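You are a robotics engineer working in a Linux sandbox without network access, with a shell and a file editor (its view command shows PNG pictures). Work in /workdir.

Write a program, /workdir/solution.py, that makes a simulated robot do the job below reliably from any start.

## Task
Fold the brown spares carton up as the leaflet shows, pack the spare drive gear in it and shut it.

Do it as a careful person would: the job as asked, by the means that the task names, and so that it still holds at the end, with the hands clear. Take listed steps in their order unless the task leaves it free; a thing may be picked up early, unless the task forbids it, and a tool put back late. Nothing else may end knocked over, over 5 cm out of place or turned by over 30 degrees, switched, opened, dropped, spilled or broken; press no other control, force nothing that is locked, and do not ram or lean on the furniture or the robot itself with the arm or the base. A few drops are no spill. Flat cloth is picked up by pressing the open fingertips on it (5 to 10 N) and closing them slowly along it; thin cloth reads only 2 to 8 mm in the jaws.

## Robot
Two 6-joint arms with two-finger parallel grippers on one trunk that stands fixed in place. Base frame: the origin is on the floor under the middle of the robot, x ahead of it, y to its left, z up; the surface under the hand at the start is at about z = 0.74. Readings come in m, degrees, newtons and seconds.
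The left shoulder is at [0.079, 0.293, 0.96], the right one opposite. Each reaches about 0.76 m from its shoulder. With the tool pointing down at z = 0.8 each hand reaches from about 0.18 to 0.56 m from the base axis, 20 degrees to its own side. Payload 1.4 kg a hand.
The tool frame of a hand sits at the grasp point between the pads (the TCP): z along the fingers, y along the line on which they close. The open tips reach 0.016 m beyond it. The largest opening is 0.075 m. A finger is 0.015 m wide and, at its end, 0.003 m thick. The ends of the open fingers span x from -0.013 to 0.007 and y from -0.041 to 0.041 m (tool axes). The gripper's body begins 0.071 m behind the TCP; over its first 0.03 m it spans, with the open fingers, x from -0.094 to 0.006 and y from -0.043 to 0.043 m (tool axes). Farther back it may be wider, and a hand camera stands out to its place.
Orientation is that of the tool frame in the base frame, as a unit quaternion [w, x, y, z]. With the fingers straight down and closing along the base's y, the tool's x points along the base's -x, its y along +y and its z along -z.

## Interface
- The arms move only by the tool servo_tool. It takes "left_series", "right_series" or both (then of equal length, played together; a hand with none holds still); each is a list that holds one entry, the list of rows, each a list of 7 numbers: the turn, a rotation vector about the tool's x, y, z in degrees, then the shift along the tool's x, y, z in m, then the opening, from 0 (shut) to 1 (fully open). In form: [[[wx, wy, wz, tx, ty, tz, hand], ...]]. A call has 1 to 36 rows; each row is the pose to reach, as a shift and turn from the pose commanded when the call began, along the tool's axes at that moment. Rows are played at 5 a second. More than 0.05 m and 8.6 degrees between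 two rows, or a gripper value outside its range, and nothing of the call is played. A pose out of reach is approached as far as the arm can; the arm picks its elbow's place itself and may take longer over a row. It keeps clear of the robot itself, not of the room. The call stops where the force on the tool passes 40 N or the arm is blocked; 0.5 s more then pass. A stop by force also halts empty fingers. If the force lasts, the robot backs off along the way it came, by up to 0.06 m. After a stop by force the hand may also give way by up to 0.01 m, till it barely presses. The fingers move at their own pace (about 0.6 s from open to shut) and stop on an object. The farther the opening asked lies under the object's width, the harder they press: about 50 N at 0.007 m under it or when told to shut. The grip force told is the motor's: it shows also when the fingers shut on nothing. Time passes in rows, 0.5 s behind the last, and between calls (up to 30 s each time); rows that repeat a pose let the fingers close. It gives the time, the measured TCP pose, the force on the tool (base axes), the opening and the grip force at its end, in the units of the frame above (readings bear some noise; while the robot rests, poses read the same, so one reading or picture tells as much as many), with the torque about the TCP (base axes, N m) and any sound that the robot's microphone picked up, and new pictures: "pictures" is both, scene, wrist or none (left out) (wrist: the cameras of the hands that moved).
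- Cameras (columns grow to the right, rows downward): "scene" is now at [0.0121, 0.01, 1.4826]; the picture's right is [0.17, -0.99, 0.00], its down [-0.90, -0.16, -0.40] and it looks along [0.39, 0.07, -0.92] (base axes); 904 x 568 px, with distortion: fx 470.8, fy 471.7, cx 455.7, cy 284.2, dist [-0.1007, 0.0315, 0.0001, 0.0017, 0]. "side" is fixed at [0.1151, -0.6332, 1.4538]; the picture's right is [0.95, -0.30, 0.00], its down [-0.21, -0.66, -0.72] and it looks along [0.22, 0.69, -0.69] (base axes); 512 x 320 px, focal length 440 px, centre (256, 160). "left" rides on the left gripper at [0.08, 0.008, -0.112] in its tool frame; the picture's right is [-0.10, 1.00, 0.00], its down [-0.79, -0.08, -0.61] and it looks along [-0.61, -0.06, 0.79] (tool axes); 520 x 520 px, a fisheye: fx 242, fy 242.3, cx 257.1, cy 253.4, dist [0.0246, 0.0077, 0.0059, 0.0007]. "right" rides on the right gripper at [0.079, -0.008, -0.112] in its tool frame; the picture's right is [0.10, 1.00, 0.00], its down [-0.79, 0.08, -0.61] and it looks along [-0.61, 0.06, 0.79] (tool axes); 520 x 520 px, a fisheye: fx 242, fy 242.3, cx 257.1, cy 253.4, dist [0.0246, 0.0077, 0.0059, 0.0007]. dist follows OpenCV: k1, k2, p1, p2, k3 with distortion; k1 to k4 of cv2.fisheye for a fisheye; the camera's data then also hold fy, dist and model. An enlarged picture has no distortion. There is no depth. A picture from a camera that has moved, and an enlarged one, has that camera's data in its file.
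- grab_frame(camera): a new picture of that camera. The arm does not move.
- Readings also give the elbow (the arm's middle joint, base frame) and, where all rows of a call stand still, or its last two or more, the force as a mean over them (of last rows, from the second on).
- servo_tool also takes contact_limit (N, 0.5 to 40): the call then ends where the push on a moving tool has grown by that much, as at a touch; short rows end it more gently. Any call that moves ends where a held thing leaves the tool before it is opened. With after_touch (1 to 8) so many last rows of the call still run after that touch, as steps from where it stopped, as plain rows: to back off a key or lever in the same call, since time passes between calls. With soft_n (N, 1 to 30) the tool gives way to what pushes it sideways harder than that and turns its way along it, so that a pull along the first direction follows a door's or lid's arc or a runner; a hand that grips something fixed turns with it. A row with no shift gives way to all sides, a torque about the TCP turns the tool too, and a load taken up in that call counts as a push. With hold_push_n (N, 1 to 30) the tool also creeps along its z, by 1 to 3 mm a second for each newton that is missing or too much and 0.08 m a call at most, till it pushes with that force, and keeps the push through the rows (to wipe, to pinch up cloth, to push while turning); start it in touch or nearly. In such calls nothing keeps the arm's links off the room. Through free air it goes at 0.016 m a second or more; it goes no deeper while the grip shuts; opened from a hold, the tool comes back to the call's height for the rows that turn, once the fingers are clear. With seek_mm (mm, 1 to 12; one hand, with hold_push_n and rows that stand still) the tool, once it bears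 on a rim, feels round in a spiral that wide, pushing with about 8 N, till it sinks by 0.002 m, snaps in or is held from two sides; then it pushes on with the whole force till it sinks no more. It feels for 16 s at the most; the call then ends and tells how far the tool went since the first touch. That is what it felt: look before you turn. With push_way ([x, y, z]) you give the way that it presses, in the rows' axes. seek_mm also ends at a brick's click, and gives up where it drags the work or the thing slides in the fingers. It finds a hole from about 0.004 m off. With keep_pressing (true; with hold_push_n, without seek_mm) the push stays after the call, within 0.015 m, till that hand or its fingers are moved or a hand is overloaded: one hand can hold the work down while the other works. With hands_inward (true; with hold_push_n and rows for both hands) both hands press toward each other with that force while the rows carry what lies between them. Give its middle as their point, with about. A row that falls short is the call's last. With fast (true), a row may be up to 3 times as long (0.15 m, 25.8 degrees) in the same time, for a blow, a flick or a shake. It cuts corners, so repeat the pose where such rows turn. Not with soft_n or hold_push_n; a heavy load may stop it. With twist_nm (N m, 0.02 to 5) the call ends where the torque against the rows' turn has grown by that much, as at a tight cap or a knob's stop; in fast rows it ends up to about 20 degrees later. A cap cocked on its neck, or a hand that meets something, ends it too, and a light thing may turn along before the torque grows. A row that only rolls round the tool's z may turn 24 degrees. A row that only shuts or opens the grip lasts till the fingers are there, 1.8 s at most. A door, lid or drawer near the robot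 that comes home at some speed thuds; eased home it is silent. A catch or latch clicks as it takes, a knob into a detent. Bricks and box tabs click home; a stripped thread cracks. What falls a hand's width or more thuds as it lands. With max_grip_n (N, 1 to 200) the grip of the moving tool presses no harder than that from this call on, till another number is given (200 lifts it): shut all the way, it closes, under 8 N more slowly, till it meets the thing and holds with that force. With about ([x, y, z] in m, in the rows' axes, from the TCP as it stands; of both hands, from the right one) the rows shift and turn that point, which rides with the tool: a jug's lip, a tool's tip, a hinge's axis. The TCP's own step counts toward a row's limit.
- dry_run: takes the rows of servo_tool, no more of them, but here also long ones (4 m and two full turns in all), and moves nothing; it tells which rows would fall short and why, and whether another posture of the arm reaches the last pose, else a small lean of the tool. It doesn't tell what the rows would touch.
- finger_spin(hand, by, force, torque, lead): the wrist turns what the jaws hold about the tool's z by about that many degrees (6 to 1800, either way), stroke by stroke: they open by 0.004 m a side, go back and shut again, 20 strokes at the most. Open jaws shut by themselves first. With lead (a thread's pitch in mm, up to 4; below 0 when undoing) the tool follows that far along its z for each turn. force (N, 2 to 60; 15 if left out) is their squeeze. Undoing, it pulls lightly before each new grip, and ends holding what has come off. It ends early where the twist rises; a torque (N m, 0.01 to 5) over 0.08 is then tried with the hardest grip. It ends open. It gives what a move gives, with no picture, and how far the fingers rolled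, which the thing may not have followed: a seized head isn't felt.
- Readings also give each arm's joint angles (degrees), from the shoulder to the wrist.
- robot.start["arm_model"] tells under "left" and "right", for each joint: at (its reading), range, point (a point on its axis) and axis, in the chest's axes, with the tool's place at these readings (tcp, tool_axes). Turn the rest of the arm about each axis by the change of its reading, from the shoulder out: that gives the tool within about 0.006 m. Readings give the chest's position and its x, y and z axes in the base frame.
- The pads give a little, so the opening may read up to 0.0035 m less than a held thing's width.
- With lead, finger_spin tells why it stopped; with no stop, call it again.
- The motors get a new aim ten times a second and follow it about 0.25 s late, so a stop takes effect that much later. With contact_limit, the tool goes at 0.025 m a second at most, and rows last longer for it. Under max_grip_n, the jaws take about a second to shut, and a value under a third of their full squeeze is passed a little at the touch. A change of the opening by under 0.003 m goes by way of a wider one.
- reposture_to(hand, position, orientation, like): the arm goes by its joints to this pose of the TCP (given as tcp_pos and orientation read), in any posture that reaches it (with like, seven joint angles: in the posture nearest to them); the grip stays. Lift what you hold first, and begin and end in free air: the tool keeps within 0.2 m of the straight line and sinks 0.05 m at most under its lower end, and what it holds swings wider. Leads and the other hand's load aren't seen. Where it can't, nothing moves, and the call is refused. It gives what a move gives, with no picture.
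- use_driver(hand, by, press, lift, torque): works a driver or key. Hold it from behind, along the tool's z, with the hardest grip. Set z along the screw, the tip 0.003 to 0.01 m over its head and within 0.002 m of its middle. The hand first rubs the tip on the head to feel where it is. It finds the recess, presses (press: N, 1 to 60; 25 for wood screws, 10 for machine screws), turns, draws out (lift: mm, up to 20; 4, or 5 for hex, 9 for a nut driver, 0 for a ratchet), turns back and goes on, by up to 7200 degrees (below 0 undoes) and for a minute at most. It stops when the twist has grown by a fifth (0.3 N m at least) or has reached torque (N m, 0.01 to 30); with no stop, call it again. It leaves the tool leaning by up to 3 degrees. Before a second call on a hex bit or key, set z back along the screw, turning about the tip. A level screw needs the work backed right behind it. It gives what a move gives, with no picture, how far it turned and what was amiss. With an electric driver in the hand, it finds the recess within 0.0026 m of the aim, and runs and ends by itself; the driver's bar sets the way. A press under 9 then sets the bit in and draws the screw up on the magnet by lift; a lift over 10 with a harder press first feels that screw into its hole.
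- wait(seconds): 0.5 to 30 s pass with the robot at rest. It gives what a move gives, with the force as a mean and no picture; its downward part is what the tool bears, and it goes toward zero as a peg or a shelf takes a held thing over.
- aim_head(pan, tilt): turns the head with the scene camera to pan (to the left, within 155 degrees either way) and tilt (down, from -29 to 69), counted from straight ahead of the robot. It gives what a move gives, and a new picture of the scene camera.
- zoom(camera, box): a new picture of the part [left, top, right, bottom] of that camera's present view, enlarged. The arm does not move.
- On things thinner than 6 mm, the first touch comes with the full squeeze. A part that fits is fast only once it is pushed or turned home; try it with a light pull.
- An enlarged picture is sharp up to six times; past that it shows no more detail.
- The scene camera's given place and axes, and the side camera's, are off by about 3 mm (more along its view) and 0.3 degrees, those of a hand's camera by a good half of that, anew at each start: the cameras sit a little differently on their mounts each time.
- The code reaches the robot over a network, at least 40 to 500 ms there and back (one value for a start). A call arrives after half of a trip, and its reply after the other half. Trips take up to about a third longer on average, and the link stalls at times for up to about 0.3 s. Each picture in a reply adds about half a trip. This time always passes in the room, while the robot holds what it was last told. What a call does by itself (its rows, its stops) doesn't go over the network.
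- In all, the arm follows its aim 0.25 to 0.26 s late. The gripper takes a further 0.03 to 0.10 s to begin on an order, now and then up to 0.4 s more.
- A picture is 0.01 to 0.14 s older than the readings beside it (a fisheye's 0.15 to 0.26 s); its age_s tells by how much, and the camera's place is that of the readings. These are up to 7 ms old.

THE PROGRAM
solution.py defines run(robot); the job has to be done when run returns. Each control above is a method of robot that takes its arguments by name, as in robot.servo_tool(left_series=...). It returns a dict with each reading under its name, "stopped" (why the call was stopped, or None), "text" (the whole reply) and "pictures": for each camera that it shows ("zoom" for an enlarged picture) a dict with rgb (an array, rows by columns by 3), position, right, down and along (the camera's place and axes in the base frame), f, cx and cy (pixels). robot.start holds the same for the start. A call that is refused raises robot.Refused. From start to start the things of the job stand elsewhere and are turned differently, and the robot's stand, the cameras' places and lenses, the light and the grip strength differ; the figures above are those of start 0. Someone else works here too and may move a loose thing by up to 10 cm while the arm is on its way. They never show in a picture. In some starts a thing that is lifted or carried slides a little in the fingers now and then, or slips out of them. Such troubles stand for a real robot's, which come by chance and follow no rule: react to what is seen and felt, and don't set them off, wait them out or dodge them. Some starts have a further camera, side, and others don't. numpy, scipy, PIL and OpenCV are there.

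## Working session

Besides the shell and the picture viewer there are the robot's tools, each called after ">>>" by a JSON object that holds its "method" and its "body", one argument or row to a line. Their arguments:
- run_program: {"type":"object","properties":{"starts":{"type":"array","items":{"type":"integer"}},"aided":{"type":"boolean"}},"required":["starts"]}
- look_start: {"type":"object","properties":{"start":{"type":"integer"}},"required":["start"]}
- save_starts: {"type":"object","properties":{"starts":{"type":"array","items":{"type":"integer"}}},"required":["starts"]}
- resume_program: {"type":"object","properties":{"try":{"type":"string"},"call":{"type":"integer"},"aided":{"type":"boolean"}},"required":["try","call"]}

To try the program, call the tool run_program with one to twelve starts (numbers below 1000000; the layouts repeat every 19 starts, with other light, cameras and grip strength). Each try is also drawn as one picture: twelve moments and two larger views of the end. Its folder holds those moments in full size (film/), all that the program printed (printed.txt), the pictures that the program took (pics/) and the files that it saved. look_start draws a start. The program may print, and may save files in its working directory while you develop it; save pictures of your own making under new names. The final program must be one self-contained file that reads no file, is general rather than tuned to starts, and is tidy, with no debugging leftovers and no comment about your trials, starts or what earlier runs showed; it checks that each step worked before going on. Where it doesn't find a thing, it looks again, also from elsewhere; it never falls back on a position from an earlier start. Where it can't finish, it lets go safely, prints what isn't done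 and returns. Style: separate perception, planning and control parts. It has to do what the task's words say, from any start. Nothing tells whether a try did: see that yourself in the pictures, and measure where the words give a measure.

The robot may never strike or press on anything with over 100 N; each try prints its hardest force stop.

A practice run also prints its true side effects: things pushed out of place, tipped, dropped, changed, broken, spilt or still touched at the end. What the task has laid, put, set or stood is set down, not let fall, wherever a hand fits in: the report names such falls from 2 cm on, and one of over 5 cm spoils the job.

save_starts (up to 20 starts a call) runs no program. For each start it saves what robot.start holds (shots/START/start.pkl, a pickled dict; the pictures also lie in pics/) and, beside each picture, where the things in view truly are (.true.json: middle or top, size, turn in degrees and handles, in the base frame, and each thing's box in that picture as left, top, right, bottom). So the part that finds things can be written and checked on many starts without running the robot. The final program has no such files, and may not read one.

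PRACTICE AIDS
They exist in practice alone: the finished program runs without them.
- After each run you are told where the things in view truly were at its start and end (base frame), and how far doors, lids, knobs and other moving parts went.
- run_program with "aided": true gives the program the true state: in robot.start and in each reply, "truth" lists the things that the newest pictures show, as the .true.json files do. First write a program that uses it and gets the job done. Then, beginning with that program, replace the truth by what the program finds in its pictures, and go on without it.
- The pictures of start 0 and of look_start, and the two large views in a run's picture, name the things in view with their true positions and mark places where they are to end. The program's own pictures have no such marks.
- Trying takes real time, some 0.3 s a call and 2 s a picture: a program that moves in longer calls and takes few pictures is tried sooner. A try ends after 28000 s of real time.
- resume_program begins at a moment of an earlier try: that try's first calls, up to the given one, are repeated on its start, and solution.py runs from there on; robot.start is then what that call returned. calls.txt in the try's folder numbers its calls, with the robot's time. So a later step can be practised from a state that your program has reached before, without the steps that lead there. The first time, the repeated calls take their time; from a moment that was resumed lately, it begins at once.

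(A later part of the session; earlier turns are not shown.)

```bash
cd /workdir; cat src/e_job.py
```

```text
# =================================================================== the job

class Bench:
    """The rig with what is known of the carton, and the ways to see, place and hold it."""

    def __init__(self, robot):
        self.rig = Rig(robot)
        self.carton = Carton((340, 0, 180))
        self.sightings, self.places = [], []
        self.holding_tray = self.is_cramped = False

    @property
    def site(self):
        return Site(self.carton)

    @property
    def front(self):
        """The arm at the front wall's end of the carton."""
        return self.rig.left if self.site.near > 0 else self.rig.right

    @property
    def back(self):
        """The arm at the lid's end of the carton."""
        return self.rig.right if self.site.near > 0 else self.rig.left

    def fold(self, name):
        return self.carton.folds[self.site.named(name)]

    def find(self, yaws):
        self.carton = self.rig.seek(lambda view: find_carton(self.carton, view, yaws), 'the carton')

    def observe(self, loose=(), states=({},)):
        """Look at the carton with the free hands out of the way.

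        It may be in any of these states, and the loose creases may have turned.
        """
        self.rig.park([self.back] if self.holding_tray else None)
        loose = [self.site.named(name) for name in loose]

        def matches():
            view = self.rig.look_closely(carried(self.carton.pose, Y * 40), 560)
            dump(self, view, loose)
            return [track_carton(self.carton.copy(state), view, loose) for state in states]

        best = max(matches(), key=lambda match: match.score)
        if best.share < .6 or np.abs(best.carton.place - self.carton.place).max() > 20:
            self.find(self.carton.place[2] + np.arange(-60, 61, 3))
            best = max(best, *matches(), key=lambda match: match.share)
        require(best.share > .3, 'the carton cannot be made out')
        self.carton = best.carton
        say('seen', self.carton.place, round(best.share, 2), seen_folds(self, loose or [k for k in states[-1] if k in ('front wall', 'lid')]))

    def has_moved(self):
        found = find_carton(self.carton, self.rig.look(), self.carton.place[2] + np.arange(-30, 31, 3))
        say('moved?', found and found.place - self.carton.place)
        return found is not None and np.abs(found.place - self.carton.place).max() > 9

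    def sight(self, observer, view, reading, reach):
        """Where this picture shows its camera to be, for the calibration."""
        fit = fit_carton(self.carton.copy(), [view], (0, 0, 0), reach=reach)
        if sum(fit.found.values()) < 60:
            return []
        spread = np.linalg.inv(fit.information[3:, 3:] + np.diag(view.doubt ** -2)) + np.diag(observer.SCATTER ** 2)
        camera = np.linalg.inv(self.carton.pose) @ view.pose
        weight = np.linalg.cholesky(np.linalg.inv(spread)).T
        return [Sighting(observer, reading, camera, weight, len(self.places))]

    def calibrate(self, postures):
        """Look at the flat blank from these postures and learn the arms' errors from it."""
        rig = self.rig
        seen = self.sight(rig.head, rig.scene_view(rig.scene, (6, .6)), camera_pose(rig.scene), 5)
        for aims in postures:
            rig.swing(aims, settle=1, pictures='wrist')
            for arm in aims:
                rig.check_mount(arm)
                seen += self.sight(arm, rig.hand_view(arm, (12, 5)), arm.joints, 12 if self.sightings else 30)
        rig.park()
        if self.has_moved() or not all(any(one.observer is arm for one in seen) for arm in rig.arms):
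            raise Trouble('the hands have not seen the blank lie still')
        self.sightings += seen
        self.places = calibrate([*rig.arms, rig.head], self.sightings, self.places + [self.carton.place])
        self.carton.place = self.places[-1].copy()
        for arm in rig.arms:
            arm.aim = Aim(arm.true_pose(arm.commanded), arm.aim.width)
        say('calibrated', len(seen), self.carton.place)

    def slide(self, goal):
        """Press the fingertips of both hands lightly on the blank and drag it."""
        rig = self.rig
        places, plan = drag_plan(self.carton.place, goal, (self.front, self.back))

        def touches(i, press=0.0, height=0.0, pull=False):
            aims = {}
            for arm, (spot, stances) in plan.items():
                way = np.subtract(*(carried(Site(Carton(places[j])).pose, (*spot, 0)) for j in (-1, 0)))[:2]
                aim = drag_aim(places[i], spot, stances[i], press, pull * way / max(np.linalg.norm(way), 8))
                aims[arm] = raised(aim, height) if height else aim
            return aims

        def follow(*steps):
            rig.move({arm: [aims[arm] for aims in steps] for arm in plan}, stride=14)

        rig.swing(touches(0, 0, 85))
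        follow(touches(0, 0, 25))
        require(not self.has_moved(), 'the blank has been moved')
        rig.feel_for(touches(0))
        follow(touches(0, 6), *[touches(i, 6, 0, True) for i in range(len(places))], touches(-1, 5))
        follow(touches(-1), touches(-1, 0, 30), touches(-1, 0, 85))
        self.carton.place += .88 * (places[-1] - places[0])

    def hold(self, arm, spot, axes, force, width=0, height=CARD):
        """Press the fingertips on the carton."""
        def pressing(share):
            return self.site.aim((*spot, height + SINK * share * force[2]), axes, width, None,
                                 np.multiply(force, (share > .9, share > .9, share)), 2 if share else 1)

        self.rig.swing({arm: drawn_back(pressing(0), 85)})
        self.rig.move({arm: [raised(pressing(0), 6), pressing(0), pressing(.6), pressing(1)]}, settle=1)

    def take_tray(self):
        if not self.holding_tray:
            rig, arm = self.rig, self.front
            rig.swing({arm: wall_grip(self.site, 45, 90)})
            rig.move({arm: [wall_grip(self.site, 45), wall_grip(self.site, 0)]}, settle=4, max_grip_n=35)
            say('tray', tipinfo(self.site, arm))
            if not 5 < arm.width < 14:
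                raise Trouble('the front wall is not between the fingers')
            rig.move({arm: [wall_grip(self.site, 0, 28)]})
            self.holding_tray = True

    def shift_tray(self, ahead, aside, turn):
        """Carry the tray to a place, aside towards the front hand and turned as seen in the site."""
        self.take_tray()
        self.rig.park([self.back])
        before = self.site
        goal = Carton((ahead, aside * before.near, 90 + (90 + turn) * before.near), self.carton.folds)
        after = Site(goal)
        self.rig.move({self.front: [wall_grip(before, 0, 31.5), wall_grip(after, 0, 31.5), wall_grip(after, 0, 28)]},
                      stride=12, twist=4)
        self.carton = goal
        self.observe(LID_CREASES)

    def release_tray(self):
        if self.holding_tray:
            self.holding_tray = False
            held = self.front.aim
            self.rig.move({self.front: [raised(held, 1, 30)._replace(rows=4), raised(held, 62, 30)]})

    def let_go(self):
        self.holding_tray = False
        self.rig.let_go()

    def attempt(self, action):
        """Act; after a mishap the hands let go."""
        try:
            action()
        except Trouble as trouble:
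            say('TROUBLE', trouble, where(trouble))
            self.is_cramped = isinstance(trouble, OutOfReach)
            self.let_go()

    def repeat(self, action, is_done, loose=(), tries=3):
        """Act and look until a step is done."""
        for _ in range(tries):
            if is_done():
                return True
            self.attempt(action)
            self.observe(loose)
        return is_done()


class Job(Bench):
    """The steps of the leaflet, the packing and the shutting."""

    def __init__(self, robot):
        super().__init__(robot)
        self.is_rolled = self.packed = False

    def steps(self):
        return [('finding the blank', self.survey),
                ('laying the blank ready', self.arrange),
                ('raising the far side', lambda: self.raise_side(-1, 300)),
                ('raising the near side', lambda: self.raise_side(1, 361)),
                ('folding the front ears in', lambda: self.fold_ears(-1)),
                ('folding the back ears in', lambda: self.fold_ears(1)),
                ('raising the front wall and rolling it over', self.front_wall),
                ('raising the back wall', self.back_wall),
                ('folding the wings in', self.wings),
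                ('folding the flap in', self.flap),
                ('packing the gear', self.pack),
                ('shutting the lid', self.shut)]

    # ------------------------------------------------------ the flat blank

    def survey(self):
        self.rig.park()
        self.rig.turn_head(0)
        self.find(range(0, 360, 3))
        require(self.repeat(lambda: self.calibrate(first_postures(self.carton, self.rig.arms)),
                            lambda: len(self.places) > 0), 'the hands cannot see the blank')

    def bring_to(self, ahead, slack=7):
        """Slide the carton until it lies squarely in front of the robot, so far ahead."""
        goal = np.array([ahead, 0, 90 + 90 * self.site.near])
        slack, self.is_cramped = 4 if self.is_cramped else slack, False

        def is_there(share=1.0):
            miss = self.carton.place - goal
            return np.all(np.abs((*miss[:2], wrapped(miss[2]))) < share * np.array([slack, slack + 9, 2 + slack / 5]))

        def slide():
            self.clear_gear()
            self.slide(goal)

        require(self.repeat(slide, is_there, tries=7) or is_there(2), 'the carton does not slide into place')

    def arrange(self):
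        self.clear_gear()
        self.bring_to(300)

        def calibrate():
            self.rig.look()
            self.calibrate(work_postures(self.site, self.front, self.back))

        require(self.repeat(calibrate, lambda: len(self.places) > 1), 'the hands cannot see the blank')

    # ------------------------------------------------------------- creases

    def let_set(self, name, angle):
        """Keep a crease bent while the card sets, and note how far it will spring back."""
        self.rig.wait(7)
        self.carton.folds[self.site.named(name)] = rest = .63 * angle - 5
        return rest

    def pinch(self, name, arm, hinge, length, camera, behind, is_early):
        rig, rest = self.rig, self.fold(name)
        pinch = Pinch(self.site, hinge, length * cos_sin(rest)[0], behind, camera)
        rig.swing({arm: raised(pinch.touching(), 85)})
        rig.feel_for({arm: pinch.touching()})
        rig.move({arm: [pinch.pressing()]})
        rig.move({arm: pinch.shut(pinch.span, [pinch.LEVEL])}, max_grip_n=13 if rest < 5 else 10, settle=4)
        say('shut', round(arm.width, 1), round(pinch.span, 1), arm.felt)
        beyond = pinch.span - 1 - arm.width
        if is_early and (beyond > 4 or (beyond < -5 and rest < 5)):
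            arm.correct(self.site.pose[:3, :3] @ hinge.way * np.clip(.7 * beyond, -4, 4))
            raise Trouble('the fingers have missed the crease')
        rig.move({arm: pinch.shut(arm.width, np.linspace(3, 31, 5))}, settle=20)
        say('tilted', round(arm.width, 1), arm.felt)
        rig.move({arm: pinch.release(31, arm.width)})
        self.carton.folds[self.site.named(name)] = max(rest, 0) / 2 + 14

    def break_crease(self, name, arm, hinge, length, camera, behind=5, ahead=None):
        """Pinch a panel up from the table until it stays raised enough to get a finger under it."""
        tries = count()

        def pinch():
            if ahead:
                self.bring_to(ahead, slack=18)
            self.pinch(name, arm, hinge, length, camera, behind, next(tries) < 2)

        self.repeat(pinch, lambda: self.fold(name) > 16.5, [name], tries=9)
        require(self.fold(name) > 12, 'a panel does not come up from the table')

    def turn_panel(self, arm, clamp, top, away=60):
        """Take a panel by its edge, bend it to top, let it set and bring it back to where it rests."""
        rig, start = self.rig, self.fold(clamp.name)
        rig.swing({arm: clamp.at(start, 50, away)})
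        self.clamp(arm, clamp.at(start, 50))
        rig.move({arm: clamp.turn(start, top)})
        say('turned', tipinfo(self.site, arm))
        rest = self.let_set(clamp.name, top)
        rig.move({arm: clamp.turn(top, rest) + [clamp.at(rest, 30)._replace(rows=3), clamp.at(rest, 30, away)]})

    def clamp(self, arm, aim, grip=18):
        self.rig.move({arm: [aim, aim._replace(width=0)]}, settle=4, max_grip_n=grip)
        say('clamped', tipinfo(self.site, arm))
        require(1 < arm.width < 5, 'a panel is not where the fingers shut')

    # ------------------------------------------------------ sides and ears

    def scoop_side(self, s):
        rig, worker, holder, rest = self.rig, self.front, self.back, self.fold(('side', s))
        scoop = Scoop(self.site, Hinge((s * 76.5, -33, CARD / 2), s * X), 55, 175, attitude(-90, (3 * s, -12)))
        rig.swing({worker: raised(scoop.ready(rest), 85)})
        if s < 0:
            self.hold(holder, (30, 48), attitude(-60, (5, 25)), (-4, 0, -25))
        else:
            self.hold(holder, (-10, 48), attitude(0, (10, 28)), (4, 0, -25))
        rig.move({worker: [scoop.ready(rest)]})
        rig.move({worker: scoop.bend(rest, 155)})
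        say('bent', tipinfo(self.site, worker))
        self.let_set(('side', s), 142)
        rig.move({worker: scoop.release(155)})
        rig.withdraw(holder)

    def raise_side(self, s, ahead):
        side = ('side', s)

        def raise_it():
            self.break_crease(side, self.front, Hinge((s * 76.5, -20, CARD / 2), s * X), 55, -90, ahead=ahead)
            self.bring_to(ahead, slack=25)
            self.scoop_side(s)

        self.bring_to(ahead)
        self.repeat(raise_it, lambda: self.fold(side) > 79, [side, ('front ear', s), ('back ear', s)])
        require(self.fold(side) > 72, 'the side does not stay up')

    def fold_ears(self, end):
        worker, holder = (self.front, self.back) if end < 0 else (self.back, self.front)
        ears = {s: ('front ear' if end < 0 else 'back ear', s) for s in (-1, 1)}

        def fold_them():
            self.bring_to(340, slack=12)
            self.hold(holder, (0, 185 if end < 0 else -152), attitude(end * 60, (-14.3, -end * 23.8)), (0, 0, -22), 60)
            for s, ear in ears.items():
                if s > 0 and self.fold(ear) < 20:
                    self.turn_panel(worker, ear_clamp(self.site, s, end, True), 55)
                if self.fold(ear) < 76:
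                    self.turn_panel(worker, ear_clamp(self.site, s, end, s < 0), 146)
            self.rig.withdraw(holder)

        def least():
            return min(map(self.fold, ears.values()))

        self.repeat(fold_them, lambda: least() >= 76, [('side', -1), ('side', 1), *ears.values()], tries=4)
        require(least() > 60, 'an ear does not stay in')

    # ---------------------------------------------------------- front wall

    def roll_front_wall(self):
        """Raise the front wall, roll the inner wall over the ears and press its tabs into their slots."""
        rig, worker, holder = self.rig, self.front, self.back
        if self.fold('front wall') < 8:
            if self.fold('inner wall') < 8:
                self.bring_to(344, slack=12)
            self.break_crease('inner wall', worker, Hinge((10, -123.4, CARD / 2), -Y), 52, 0, 1)
        roll = Roll(self.site)
        path = roll.from_sprung() if self.is_rolled else roll.from_flat({name: self.fold(name) for name in FRONT_CREASES})
        rig.swing({worker: raised(path[0], 70)})
        self.hold(holder, (16, 20), attitude(40, (3, 35)), (0, -1.5, -20))
        rig.move({worker: path[:1]}, max_grip_n=45)
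        rig.move({worker: path[1:]})
        say('stood', tipinfo(self.site, worker))
        rest, self.is_rolled = roll.down(45 if self.is_rolled else 70), True
        try:
            rig.work(worker, rest)
            require(5 < worker.width < 14, 'the inner wall has not come down')
            rig.withdraw(holder)
            rig.park([holder])
            self.press_tabs()
        finally:
            rig.open_wide(worker)

    def press_tabs(self):
        """One hand keeps the inner wall down and leans aside, the other presses on the wall's top."""
        rig, worker, presser, clicks = self.rig, self.front, self.back, self.rig.clicks
        rig.move({worker: [wall_grip(self.site, 0, 24)]}, max_grip_n=7)
        rig.move({worker: [wall_grip(self.site, 0, 25, -21)]}, settle=1)
        for inward, force in ((1, 28), (-3.5, 30), (5, 30), (1, 33)):
            wall = self.site.local(worker.pose[:3, 3])[1]
            self.hold(presser, (48, wall + inward), attitude(90, (26, 0)), (0, 0, -force), height=59.5)
            say('pressed', round(wall, 1), tipinfo(self.site, presser), rig.clicks)
            rig.withdraw(presser, 50)
            if rig.clicks > clicks:
                break
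        rig.park([presser])

    def seat_front_wall(self):
        """Press the flat fingertips across the front wall's top, so that it lies level."""
        self.hold(self.front, (0, -55.5), attitude(-90), (0, 0, -27), height=58.5)
        self.rig.wait(5)
        say('seating', tipinfo(self.site, self.front), self.rig.clicks)
        self.rig.withdraw(self.front, 50)

    def front_wall(self):
        for _ in range(6):
            self.attempt(self.roll_front_wall)
            self.observe(*(((), (SPRUNG, LOCKED)) if self.is_rolled else (FRONT_CREASES,)))
            if self.fold('front wall') > 85:
                break
        require(self.fold('front wall') > 85, 'the tabs do not click home')
        self.attempt(self.seat_front_wall)
        self.observe()

    # ------------------------------------------------- back wall and lid

    def lift_back_wall(self):
        rig, worker = self.rig, self.back
        if self.fold('back wall') < 8:
            self.release_tray()
            self.break_crease('flap', worker, Hinge((10, 229.6, CARD / 2), Y), 45.7, 0)
        push, folds = Push(self.site, 1), {name: self.fold(name) for name in LID_CREASES[:3]}
        path = push.lift('back wall', 'flap', folds, 1.8, {'flap': 5, 'lid': 9})
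        path.append(push.under('flap', {'back wall': 90, 'lid': 17, 'flap': folds['flap'] + 7}, 14, 35, 2))
        rig.swing({worker: raised(path[0], 80)})
        self.take_tray()
        rig.move({worker: path[:1]})
        rig.move({worker: path[1:]})
        say('lifted', tipinfo(self.site, worker))
        self.let_set('back wall', 82)
        rig.move({worker: push.ease_off('back wall', 'flap', {**folds, 'lid': 3})})

    def back_wall(self):
        self.repeat(self.lift_back_wall, lambda: self.fold('back wall') > 35, LID_CREASES[:3])
        require(self.fold('back wall') > 25, 'the back wall does not come up')

    def fold_wing(self, s):
        """The far wing goes over in one grip; for the near one the hand has to turn round half way."""
        outward = s > 0 and self.fold(('wing', s)) < 40
        self.shift_tray(*((345, 70, -15) if s < 0 else (360, 70, 22) if outward else (380, 70, 0)))
        slope = {name: self.fold(name) for name in LID_CREASES[:2]}
        self.turn_panel(self.back, wing_clamp(self.site, s, slope, outward), 100 if outward else 152, 75)

    def wings(self):
        for s in (-1, 1):
            self.repeat(lambda: self.fold_wing(s), lambda: self.fold(('wing', s)) > 83, LID_CREASES, tries=4)
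            require(self.fold(('wing', s)) > 76, 'a wing does not stay in')

    def fold_flap(self):
        self.shift_tray(318, 50, 27)
        rig, arm = self.rig, self.back
        wall, lid, start = map(self.fold, LID_CREASES[:3])
        low, top = 22 - lid, 112

        def at(slope, angle, width=0, out=0):
            return flap_clamp(self.site, {'back wall': slope, 'lid': lid}).at(angle, width, out)

        rig.swing({arm: at(wall, start, 50, 60)})
        self.clamp(arm, at(wall, start, 50), 25)
        rig.move({arm: [at(*angles) for angles in np.linspace((wall, start), (low, top), 14)]})
        rest = self.let_set('flap', top)
        rig.move({arm: [at(*angles) for angles in np.linspace((low, top), (wall, rest), 7)]
                  + [at(wall, rest, 30)._replace(rows=3), at(wall, rest, 30, 50)]})

    def flap(self):
        self.repeat(self.fold_flap, lambda: self.fold('flap') > 55, LID_CREASES)
        require(self.fold('flap') > 45, 'the flap does not stay in')

        def set_down():
            self.shift_tray(340, 20 * (self.site.near > 0), 0)
            self.release_tray()

        def is_square():
            return not self.holding_tray and abs(wrapped(2 * self.carton.place[2])) < 16

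        self.repeat(set_down, is_square, LID_CREASES)

    # ---------------------------------------------------------------- gear

    def find_gear(self):
        self.rig.park()
        return self.rig.seek(lambda view: search_gear(view, (150, 690), (-480, 480)), 'the gear')

    def move_gear(self, spot, goal, floor):
        """Take the gear by its hub and set it down at the goal, so high over the table."""
        rig = self.rig
        arm = rig.left if spot[1] > -60 else rig.right
        for _ in range(4):
            bearing, lean, _ = gear_plan(arm, self.carton, spot, goal)
            rig.swing({arm: gear_aim(spot, 90, bearing, lean, 55)})
            rig.move({arm: [gear_aim(spot, 50, bearing, lean, 55)]}, settle=2, pictures='wrist')
            seen = search_gear(rig.hand_view(arm), *np.add.outer(spot, (-130, 130)), step=1)
            say('gear near', spot, seen, round(bearing), lean, gear_truth())
            require(seen is not None, 'the gear is not under the hand')
            moved, spot = np.linalg.norm(seen - spot), seen
            if moved < 15:
                break
            rig.move({arm: [raised(arm.aim, 40)]})
        bearing, lean, path = gear_plan(arm, self.carton, spot, goal)
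        rig.move({arm: [gear_aim(spot, height, bearing, lean, 48) for height in (35, 0)]}, settle=1, stride=15)
        rig.move({arm: [gear_aim(spot, 0, bearing, lean, 0)]}, settle=4, max_grip_n=60)
        say('gripped', arm.width, arm.felt, gear_truth())
        require(abs(arm.width - HUB) < 5, 'the gear is not between the fingers')
        try:
            rig.move({arm: path + [gear_aim(goal, floor + height, 180, lean, 0) for height in (6, -1)]},
                     settle=2, stride=20)
        except Trouble:
            if abs(arm.width - HUB) < 5:
                rig.lower(arm)
            raise
        say('carried', arm.width, arm.felt, gear_truth())
        require(abs(arm.width - HUB) < 5, 'the gear has left the fingers')
        rig.move({arm: [gear_aim(goal, floor - 1, 180, lean, 46)._replace(rows=4), gear_aim(goal, 90, 180, lean, 46)]})
        say('set', gear_truth())

    def clear_gear(self):
        """Set the gear aside if it stands in the way of the folding."""
        def set_aside():
            self.move_gear(self.find_gear(), free_spot(self.rig.scene_view(self.rig.scene)), 0)

        require(self.repeat(set_aside, lambda: not is_in_the_way(self.find_gear()), tries=5),
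                'the gear cannot be set aside')

    def is_gear_inside(self):
        middle = self.carton.place[:2]
        view = self.rig.look_closely(np.r_[middle, TABLE], 400)
        spot = search_gear(view, *np.add.outer(middle, (-75, 75)), CARD)
        return spot is not None and np.all(np.abs(self.site.local(np.r_[spot, 0])[:2]) < (40, 25))

    def pack(self):
        def put_in():
            self.packed = False
            self.move_gear(self.find_gear(), carried(self.carton.pose, Y * 3)[:2], CARD)
            self.packed = True

        self.repeat(put_in, lambda: self.packed and self.is_gear_inside(), LID_CREASES, tries=5)
        require(self.is_gear_inside(), 'the gear is not in the carton')

    # ------------------------------------------------------------ shutting

    def close_lid(self):
        rig, front, back = self.rig, self.front, self.back
        closing = Closing(self.site, self.carton.folds)
        path = closing.wall_up()
        rig.swing({back: raised(path[0], 80)})
        self.hold(front, (10, -58), attitude(0, (0, -45)), (0, 1, -14), height=58.1)
        rig.move({back: path[:2]})
        say('under', tipinfo(self.site, back))
        rig.move({back: path[2:]})
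        say('wall up', tipinfo(self.site, back))
        rig.move({back: closing.wings_in()})
        say('wings in', tipinfo(self.site, back))
        require(back.felt[2] < 15, 'the wings do not go in')
        off = raised(front.aim, 3)
        rig.move({front: [off._replace(rows=2), drawn_back(off, 40)] + closing.to_flap()})
        rig.move(dict(zip((front, back), closing.tuck())))
        say('tucked', tipinfo(self.site, back), tipinfo(self.site, front))
        require(back.felt[2] < 18, 'the flap does not go in')
        rig.move({front: [drawn_back(raised(front.aim, 2), 50)], back: closing.home()})
        say('home', tipinfo(self.site, back))
        rig.wait(8)
        rig.withdraw(back, 50)
        say('back off')
        self.carton.folds.update(SHUT)

    def shut(self):
        def is_shut():
            return all(self.fold(name) > 78 for name in LID_CREASES[:2])

        require(self.repeat(self.close_lid, is_shut, LID_CREASES[:2]), 'the lid does not stay shut')
        self.attempt(self.seat_front_wall)
        self.observe(LID_CREASES[:2])
        require(is_shut(), 'the lid does not stay shut')
```

```bash
cd /workdir; cat src/c_control.py; cat src/z_harness.py src/zz_exp.py
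```

```text
# =================================================================== control

JOINTS = [0, 1, 3, 4, 5, 6]
STIFFNESS = np.array([250, 330, 330, 20, 14, 10]) * 1e3      # N mm a radian
SINK = .07                                                  # mm a newton, unseen by the motors
USUAL_POSTURE = np.array([0, 15, 115, 50, 90, 0.0])
NO_LOAD = np.zeros(6)
BODY = 172                                                  # a hand stays this far ahead

# Where a hand is to be, how wide it is open, what force and torque it is to put on
# what it touches, and the fewest rows in which it gets there.
Aim = namedtuple('Aim', 'pose width load rows', defaults=(NO_LOAD, 1))


def tool_reading(reading, name):
    w, *vector = reading[name + '_orientation']
    return pose_of(Rotation.from_quat([*vector, w]).as_matrix(),
                   np.multiply(reading[name + '_tcp_pos'], 1e3))


class Arm:
    """One arm: its kinematics, and how its true pose differs from the one that is read.

    The errors are an offset and a gain for each joint, and a shift of the base.
    """

    DOUBT = np.array([1, 1.5, 1.5, 3, 3, 4] + [.015] * 5 + [.003] + [1.5] * 3)
    SCATTER = np.array([.7] * 3 + [.2] * 3)

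    def __init__(self, name, start):
        model = start['arm_model'][name]
        chest = pose_of(np.transpose(start['chest axes']), np.multiply(start['chest position'], 1e3))
        self.name, self.side = name, 1 if name == 'left' else -1
        self.zero, self.limits = np.array(model['at'])[JOINTS], np.array(model['range'])[JOINTS]
        self.points = carried(chest, np.array(model['point'])[JOINTS] * 1e3)
        self.axes = unit(np.array(model['axis'])[JOINTS] @ chest[:3, :3].T)
        axes = Rotation.from_matrix(np.transpose(model['tool_axes'])).as_matrix()
        self.tool = chest @ pose_of(axes, np.multiply(model['tcp'], 1e3))
        self.errors = np.zeros(len(self.DOUBT))
        self.mount = np.linalg.inv(tool_reading(start, name)) @ camera_pose(start['pictures'][name])
        self.drawn_mount, self.brightest = self.mount, start['pictures'][name]['rgb'][..., 1]
        self.accept(start)

    def chain(self, joints):
        """The tool's pose and its Jacobian (mm and radians for each radian)."""
        pose, points, axes = np.eye(4), [], []
        for point, axis, angle in zip(self.points, self.axes, joints - self.zero):
            points.append(carried(pose, point))
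            axes.append(pose[:3, :3] @ axis)
            pose = pose @ turn_about(point, axis * angle)
        pose = pose @ self.tool
        return pose, np.c_[np.cross(axes, pose[:3, 3] - points), axes].T

    def solve(self, pose, joints=None):
        """The joint angles for a pose, near the given ones; None if it is out of reach."""
        if joints is None:
            way = pose[:3, 3] - self.points[0]
            joints = np.r_[self.axes[0, 2] * np.degrees(np.arctan2(way[1], way[0])), USUAL_POSTURE[1:]]
            joints[5] = rotation_vector(self.chain(joints)[0][:3, :3].T @ pose[:3, :3]) @ (
                self.tool[:3, :3].T @ self.axes[5])
        weight = np.array([1, 1, 1, 200, 200, 200])
        for _ in range(40):
            reached, jacobian = self.chain(joints)
            miss = difference(pose, reached)
            miss = np.r_[miss[:3], np.radians(miss[3:])] * weight
            if np.linalg.norm(miss) < .02:
                return np.r_[joints[:5], wrapped(joints[5])]
            jacobian = jacobian * weight[:, None]
            step = np.degrees(np.linalg.solve(jacobian.T @ jacobian + 10 * np.eye(6), jacobian.T @ miss))
            joints = joints + step * min(1, 20 / np.abs(step).max())
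        return None

    def margin(self, joints):
        if joints is None:
            return -np.inf
        return np.minimum(joints - self.limits[:, 0], self.limits[:, 1] - joints).min()

    def bias(self, joints, errors=None):
        errors = self.errors if errors is None else errors
        return errors[:6] + errors[6:12] * (joints - USUAL_POSTURE)

    def true_pose(self, joints, errors=None):
        errors = self.errors if errors is None else errors
        pose = self.chain(joints + self.bias(joints, errors))[0]
        return nudged(pose, np.r_[errors[12:], 0, 0, 0])

    def joints_for(self, aim, near=None):
        """The joint angles to command so that the soft arm truly is at the aim, with its load."""
        joints = self.solve(nudged(aim.pose, np.r_[-self.errors[12:], 0, 0, 0]), near)
        if joints is None:
            return None
        give = np.degrees(self.chain(joints)[1].T @ aim.load / STIFFNESS)
        return joints - self.bias(joints - self.bias(joints)) + give

    def read(self, reading):
        rough = np.array(reading[self.name + '_joint angles'])[JOINTS]
        exact = self.solve(tool_reading(reading, self.name), rough)
        self.joints = rough if exact is None else exact
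        self.width = reading[self.name + '_width'] * 1e3
        self.felt = np.array(reading[self.name + '_force'])

    def accept(self, reading):
        """Take the pose that is read as the one commanded."""
        self.read(reading)
        self.commanded = self.joints
        self.aim = Aim(self.pose, min(self.width, OPEN))

    @property
    def pose(self):
        return self.true_pose(self.joints)

    def is_at(self, aim):
        return np.abs(difference(aim.pose, self.aim.pose)).max() < 1

    def correct(self, shift):
        """Take in that the hand truly is this far from where it was thought to be."""
        self.errors[12:] += shift
        self.aim = self.aim._replace(pose=nudged(self.aim.pose, np.r_[shift, 0, 0, 0]))

    def line_to(self, aims, stride, twist):
        """Rows (joints, width) along straight lines through the aims."""
        rows, last, joints = [], self.aim, self.commanded
        for aim in aims:
            step = difference(aim.pose, last.pose)
            number = int(np.ceil(max(np.linalg.norm(step[:3]) / stride,
                                    np.linalg.norm(step[3:]) / twist, aim.rows) - 1e-6))
            for share in np.arange(1, number + 1) / number:
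                between = Aim(nudged(last.pose, step * share), aim.width,
                              last.load + (aim.load - last.load) * share)
                joints = self.joints_for(between, joints)
                if self.margin(joints) < 0:
                    raise OutOfReach(f'the {self.name} hand cannot reach where it is needed')
                rows.append((joints, aim.width))
            last = aim
        return rows

    def swing_to(self, aim):
        """Rows that take the joints straight to an aim, bowed out where the robot's body is near."""
        goal = self.joints_for(aim)
        if self.margin(goal) < 0:
            raise OutOfReach(f'the {self.name} hand cannot reach where it is needed')
        path = np.linspace(self.commanded, goal, 9)
        lacks = np.array([BODY + 12 - self.nearest(joints, aim.width) for joints in path])
        lacks -= np.linspace(max(lacks[0], 0), max(lacks[-1], 0), 9)
        if lacks.max() < 1:
            return [(goal, aim.width)]
        path = [self.solve(nudged(self.chain(joints)[0], np.r_[X * max(lack, 0), 0, 0, 0]), joints)
                for joints, lack in zip(path[1:], lacks[1:])]
        return [(joints, aim.width) for joints in path if joints is not None]

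    def nearest(self, joints, width):
        """How near the hand comes to the robot's axis, straight ahead of it."""
        hand = [(x, y * (width / 2 + 26), -57) for x in (-70, 6) for y in (1, -1)]
        hand += [(x, y, -85) for x in (-94, 6) for y in (-43, 43)] + [(95, 0, -115)]
        return carried(self.chain(joints)[0], hand)[:, 0].min()

    def playable(self, rows):
        """The rows as (joints, pose to command, width), split where a step is too long."""
        result, joints, pose = [], self.commanded, self.chain(self.commanded)[0]
        for goal, width in rows:
            number = 1
            while True:
                path = [joints + (goal - joints) * (i + 1) / number for i in range(number)]
                poses = [self.chain(between)[0] for between in path]
                steps = np.array([difference(b, a) for a, b in zip([pose] + poses, poses)])
                excess = max(np.linalg.norm(steps[:, :3], axis=1).max() / 48,
                             np.linalg.norm(steps[:, 3:], axis=1).max() / 8.3)
                if excess < 1:
                    break
                number = max(number + 1, int(number * excess))
            result += [(q, p, width) for q, p in zip(path, poses)]
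            joints, pose = goal, poses[-1]
        return result

    def series(self, track):
        """As many rows of a track as fit in one call, in the robot's own form."""
        back, rows = np.linalg.inv(self.chain(self.commanded)[0]), []
        for _, pose, width in track:
            step = difference(back @ pose, np.eye(4))
            if np.linalg.norm(step[3:]) > 160:
                break
            rows.append(np.r_[step[3:], step[:3] / 1e3, np.clip(width / OPEN, 0, 1)].tolist())
        return rows


class Head:
    """The scene camera and the error of its given pose."""

    DOUBT = np.array([4.0] * 3 + [.35] * 3)
    SCATTER = np.array([.3] * 3 + [.02] * 3)
    mount = np.eye(4)

    def __init__(self):
        self.errors = np.zeros(6)

    def true_pose(self, given, errors=None):
        return nudged(given, self.errors if errors is None else errors)


# What an observer read, where its camera truly was in the carton's axes, how sure
# that is, and which of the carton's resting places it belongs to.
Sighting = namedtuple('Sighting', 'observer reading camera weight epoch')


def calibrate(observers, sightings, places):
    """Find the observers' errors and the carton's places that explain the sightings best."""
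    ends = np.cumsum([len(observer.DOUBT) for observer in observers])
    doubt = np.concatenate([observer.DOUBT for observer in observers] + [(20, 20, 5)] * len(places))
    base = np.r_[np.zeros(ends[-1]), np.ravel(places)]

    def misses(scaled):
        *errors, moved = np.split(base + scaled * doubt, ends)
        result = [scaled]
        for seen in sightings:
            camera = Carton(moved.reshape(-1, 3)[seen.epoch]).pose @ seen.camera
            believed = seen.observer.true_pose(seen.reading, errors[observers.index(seen.observer)])
            result.append(seen.weight @ difference(camera @ np.linalg.inv(seen.observer.mount), believed))
        return np.concatenate(result)

    start = np.r_[np.concatenate([o.errors / o.DOUBT for o in observers]), np.zeros(3 * len(places))]
    best = least_squares(misses, start, loss='soft_l1', f_scale=2.5, max_nfev=7)
    *errors, moved = np.split(base + best.x * doubt, ends)
    for observer, found in zip(observers, errors):
        observer.errors = found
    say('misses', np.abs(best.fun[len(doubt):].reshape(-1, 6)).max(1))
    return list(moved.reshape(-1, 3))


class Rig:
    """The two arms and the cameras, moved and read in true coordinates."""

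    def __init__(self, robot):
        self.robot, self.reading, self.clicks = robot, robot.start, 0
        self.left, self.right = (Arm(name, robot.start) for name in ('left', 'right'))
        self.arms, self.head = (self.left, self.right), Head()
        self.scene = robot.start['pictures']['scene']

    def note(self, reading):
        self.reading = reading
        self.clicks += sum(line.count('click') for line in reading['text'].splitlines() if 'heard' in line)
        for arm in self.arms:
            arm.read(reading)

    def wait(self, seconds):
        self.note(self.robot.wait(seconds=seconds))

    def play(self, rows, aims, settle=0, **options):
        tracks = {arm: arm.playable(track) for arm, track in rows.items()}
        length = max(map(len, tracks.values())) + settle
        tracks = {arm: track + track[-1:] * (length - len(track)) for arm, track in tracks.items()}
        done = 0
        while done < length:
            series = {arm: arm.series(track[done:done + 36]) for arm, track in tracks.items()}
            number = min(map(len, series.values()))
            done += number
            asked = {key: value for key, value in options.items() if key != 'pictures' or done == length}
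            try:
                self.note(self.robot.servo_tool(
                    **{arm.name + '_series': [rows[:number]] for arm, rows in series.items()}, **asked))
            except self.robot.Refused as refusal:
                raise Trouble(f'a move was refused ({refusal})') from refusal
            if self.reading['stopped'] or 'short by' in self.reading['text']:
                self.cut_short(tracks)
            for arm, track in tracks.items():
                arm.commanded = track[done - 1][0]
                arm.aim = aims[arm] if done == length else Aim(arm.true_pose(arm.commanded), track[done - 1][2])

    def cut_short(self, moving):
        """A stop makes both hands rest where they are: take that in, and tell what happened."""
        stop = self.reading['stopped']
        for arm in self.arms if stop else moving:
            arm.accept(self.reading)
        if 'left the tool' in str(stop):
            raise Slipped('a thing slipped out of the fingers')
        raise Trouble('a move was cut short')

    def move(self, paths, stride=30, twist=7.5, **options):
        """Take each hand along straight lines through its aims."""
        self.play({arm: arm.line_to(aims, stride, twist) for arm, aims in paths.items()},
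                  {arm: aims[-1] for arm, aims in paths.items()}, **options)

    def swing(self, aims, **options):
        """Take each hand to its aim by its joints, through free air."""
        self.play({arm: arm.swing_to(aim) for arm, aim in aims.items()}, aims, **options)

    def work(self, arm, aims):
        """Go through the aims one by one, also where card slides out from between the fingers."""
        other = self.right if arm is self.left else self.left
        hold = other.aim._replace(rows=1)
        for aim in aims:
            for _ in range(4):
                with suppress(Slipped):
                    self.move({arm: [aim], other: [hold]})
                    break
            say('worked', tipinfo(JOB[0].site, arm))

    def park(self, arms=None):
        aims = {arm: parking(arm) for arm in arms or self.arms if not arm.is_at(parking(arm))}
        if aims:
            self.swing(aims, settle=1)

    def withdraw(self, arm, height=85):
        rest = raised(arm.aim, 2)._replace(rows=2)
        self.move({arm: [rest, drawn_back(rest, height)]})

    def open_wide(self, arm):
        """Open the fingers where they are, and lift them clear."""
        here = Aim(arm.pose, OPEN, rows=5)
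        self.move({arm: [here, raised(here, 68)]})

    def lower(self, arm):
        """Bring what a hand holds down until it rests on something."""
        depth = arm.pose[2, 3] - TABLE - 30
        with suppress(Trouble):
            self.move({arm: [raised(arm.aim, -depth, 0)]}, stride=5, contact_limit=10)

    def let_go(self):
        """Open both hands a little and draw them back, whatever they were at."""
        for arm in sorted(self.arms, key=lambda arm: np.abs(arm.aim.load).sum()):
            here = Aim(arm.pose, min(arm.width + 18, OPEN), rows=4)
            if not arm.is_at(parking(arm)):
                for away in ways_out(here):
                    with suppress(Trouble):
                        self.move({arm: [raised(Aim(arm.pose, here.width), 1)._replace(rows=4), away]})
                        break

    def feel_for(self, aims):
        """Lower fingertips to aims that lie on a surface, and take its height as they find it."""
        self.move({arm: [raised(aim, 7)] for arm, aim in aims.items()})
        free = {arm: arm.felt[2] for arm in aims}
        seeking = list(aims)
        for depth in (2.5, 5.5, 8.5, 12):
            self.move({arm: [raised(aims[arm], -depth)] for arm in seeking}, stride=6)
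            for arm in list(seeking):
                push = arm.felt[2] - free[arm]
                above = lowest_tip(arm.pose, arm.width)[2] - lowest_tip(aims[arm].pose, aims[arm].width)[2]
                if push > 3 and above > 1 - depth:
                    arm.correct(-Z * (above + SINK * push))
                    say('touch', arm.name, round(above + SINK * push, 1), round(push, 1))
                    seeking.remove(arm)
            if not seeking:
                return
        raise Trouble('the table is not where it was seen')

    def hand_view(self, arm, doubt=(1.0, .25)):
        """The picture of a hand's camera that came with the last move."""
        picture = self.reading['pictures'][arm.name]
        return View(picture, arm.pose @ arm.mount, arm.pose[:3, 3], doubt)

    def scene_view(self, picture, doubt=(.5, .05)):
        pose = self.head.true_pose(camera_pose(picture))
        return View(picture, pose, pose[:3, 3], doubt)

    def turn_head(self, pan):
        self.scene = self.robot.aim_head(pan=pan, tilt=66)['pictures']['scene']

    def look(self):
        self.scene = self.robot.grab_frame(camera='scene')['pictures']['scene']
        return self.scene_view(self.scene)

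    def look_closely(self, point, span):
        """An enlarged picture of the scene camera, about span wide around a point."""
        view = self.scene_view(self.scene)
        size = np.array(view.red.shape[::-1])
        half = size / size[0] * span / 2 * view.focal[0] / np.linalg.norm(point - view.pose[:3, 3])
        middle = np.clip(view.project(point), half, size - half)
        box = [int(v) for v in np.r_[middle - half, middle + half]]
        return self.scene_view(self.robot.zoom(camera='scene', box=box)['pictures']['zoom'])

    def seek(self, finder, what):
        """What the finder makes out in the scene; the head looks to both sides if need be."""
        for pan in (0, 30, -30):
            if pan:
                self.turn_head(pan)
            found = finder(self.look())
            if pan:
                self.turn_head(0)
            if found is not None:
                return found
        raise Trouble(f'{what} is not to be seen')

    def check_mount(self, arm):
        """Correct the place of a hand's camera with a picture taken with the fingers open."""
        picture = self.reading['pictures'][arm.name]
        arm.brightest = np.maximum(arm.brightest, picture['rgb'][..., 1])
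        shift = camera_shift(View(picture, arm.drawn_mount, None, (0, 0)), arm.brightest.astype('f'))
        arm.mount = nudged(arm.drawn_mount, np.r_[shift, 0, 0, 0])
# ---- development harness (not part of the final program)
import pickle, glob, os, time, traceback
np.set_printoptions(precision=1, suppress=True, linewidth=200)
LOGF=[]
def out(*a,**k):
    if not LOGF: LOGF.append(open('trace.txt','w'))
    print(*a,file=LOGF[0],flush=True)
SHORT={'left front ear':'LFE','right front ear':'RFE','left back ear':'LBE','right back ear':'RBE','left side':'LS','right side':'RS','front wall':'FW','wall top':'WT','inner wall':'IW','back wall':'BW','lid':'LID','lid flap':'FL','left lid wing':'LW','right lid wing':'RW'}
KEY={'LFE':('front ear',-1),'RFE':('front ear',1),'LBE':('back ear',-1),'RBE':('back ear',1),'LS':('side',-1),'RS':('side',1),'FW':'front wall','WT':'wall top','IW':'inner wall','BW':'back wall','LID':'lid','FL':'flap','LW':('wing',-1),'RW':('wing',1)}
class Spy:
    def __init__(s,robot,calls=0): s.r=robot; s.calls=calls; s.start=robot.start; s.Refused=robot.Refused; s.T={}; s.take(robot.start); s.record=[]
    def take(s,r):
        if 'clock' in r: s.last=r
        for t in r.get('truth',[]) or []: s.T[t['name']]=t
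    def __getattr__(s,k):
        def call(**kw):
            r=getattr(s.r,k)(**kw); s.calls+=1
            if k!='dry_run':
                s.take(r)
                extra=[l for l in r['text'].split('\n') if not l.startswith(('stops so','left_','right_','clock','chest','head pan','truth')) and 'joints allow' not in l and l.strip() and 'picture' not in l]
                if extra and k=='servo_tool' or r.get('stopped'): out('  NOTE',s.calls,r.get('stopped'),[e[:160] for e in extra])
            return r
        return call
    def folds(s): return {v:s.T['brown spares carton '+k]['now'] for k,v in SHORT.items() if 'brown spares carton '+k in s.T}
    def truth(s):
        c=s.T.get('brown spares carton')
        return (f"{np.array(c['centre'])*1e3} {c['yaw']} t{c['tilt']} " if c else '')+' '.join(f'{k}={v:.0f}' for k,v in s.folds().items() if abs(v)>.5)
SPY=None; JOB=[None]
SAID={}
def say(*a):
    c=SPY.T.get('brown spares carton'); now={k:round(v) for k,v in SPY.folds().items()}
    if c: now['@']=tuple(int(round(v*1e3)) for v in c['centre'])+(round(c['yaw'])%360,c['tilt'])
    full=a[0].startswith(('CHECK','FAIL'))
    if a[0].startswith('FAIL'): print(SPY.calls,*a[:2])
    out(f"[{SPY.calls}]",*a,'|',*[f'{k}={v}' for k,v in now.items() if (v if full else SAID.get(k,0)!=v)],flush=True); SAID.update(now)
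INV={v:k for k,v in KEY.items()}
def seen_folds(job,loose): return ' '.join(f'{INV[k]}~{job.carton.folds[k]:.0f}' for k in loose)
def where(e): return [f'{f.name}:{f.lineno}' for f in traceback.extract_tb(e.__traceback__)][1:]
def gear_truth():
    g=SPY.T.get('spare drive gear'); return g and f"gear {np.array(g['centre'])*1e3} t{g['tilt']}"
def tipinfo(site,arm): return f"tip {site.local(lowest_tip(arm.pose,arm.width))} off {site.pose[:3,:3].T@(arm.pose[:3,3]-arm.aim.pose[:3,3])} F {site.pose[:3,:3].T@arm.felt} w {arm.width:.1f}"
def dump(job,view,loose=()):
    with open(f'view{SPY.calls:03d}.pkl','wb') as f: pickle.dump((view.picture,view.pose,view.pivot,job.carton.place,job.carton.folds,SPY.folds(),SPY.T,list(loose)),f)
_vinit=View.__init__
def vinit(s,picture,*a,**k): _vinit(s,picture,*a,**k); s.picture=picture
View.__init__=vinit
class Pk(pickle.Pickler):
    def persistent_id(s,o): return 'robot' if isinstance(o,Spy) else None
    def reducer_override(s,o):
        if isinstance(o,type) and globals().get(o.__name__) is o and o.__module__==Arm.__module__: return eval,(f'__import__("builtins").DEVG["{o.__name__}"]',)
        return NotImplemented
class Up(pickle.Unpickler):
    def persistent_load(s,k): return SPY
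import builtins; builtins.DEVG=globals()
def mark(r): return f"{r['clock']:.1f}_{r['left_tcp_pos'][0]:.3f}_{r['right_tcp_pos'][1]:.3f}"
def checkpoint(job,index,name):
    SPY.wait(seconds=.5); r=SPY.last
    with open(f'/workdir/state/{mark(r)}.pkl','wb') as f: Pk(f).dump((job,index,SPY.calls,SPY.T,np.r_[r['clock'],r['left_tcp_pos'],r['right_tcp_pos']]))
    say('CHECKPOINT after',name,'call',SPY.calls,'t',r['clock'])
LOG=[]
_play=Rig.play
def play(self,rows,aims,**kw):
    try: _play(self,rows,aims,**kw)
    finally:
        for a in self.arms: LOG.append((a.name,a in rows,a.commanded,a.joints,np.degrees(0)+a.chain(a.joints)[1],a.felt,np.array(self.reading[a.name+'_ft_torque'])))
Rig.play=play
def run(robot):
    global SPY
    SPY=Spy(robot); first=0
    if robot.start['clock']>1:
        r=robot.start; key=np.r_[r['clock'],r['left_tcp_pos'],r['right_tcp_pos']]
        fs=sorted(glob.glob('/workdir/state/*.pkl'),key=lambda f:(round(np.abs((np.array(os.path.basename(f)[:-4].split('_'),float)-key[[0,1,5]])*[.002,1,1]).sum(),4),-os.path.getmtime(f)))
        job,first,SPY.calls,T,k=Up(open(fs[0],'rb')).load(); SPY.T={**T,**SPY.T}; print('resumed',fs[0],(k-key)*1e3)
    else: job=Job(SPY)
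    JOB[0]=job; job.__dict__.setdefault('is_rolled',False); job.__dict__.setdefault('is_cramped',False)
    try:
        for i,(name,step) in list(enumerate(job.steps()))[first:LAST]:
            step(); checkpoint(job,i+1,name)
    except Exception as e: say('FAILED',repr(e),[f'{f.name}:{f.lineno}' for f in traceback.extract_tb(e.__traceback__)])
    pickle.dump(LOG,open('log.pkl','wb')); print('end',SPY.calls,SPY.last['clock'])
LAST=99
```

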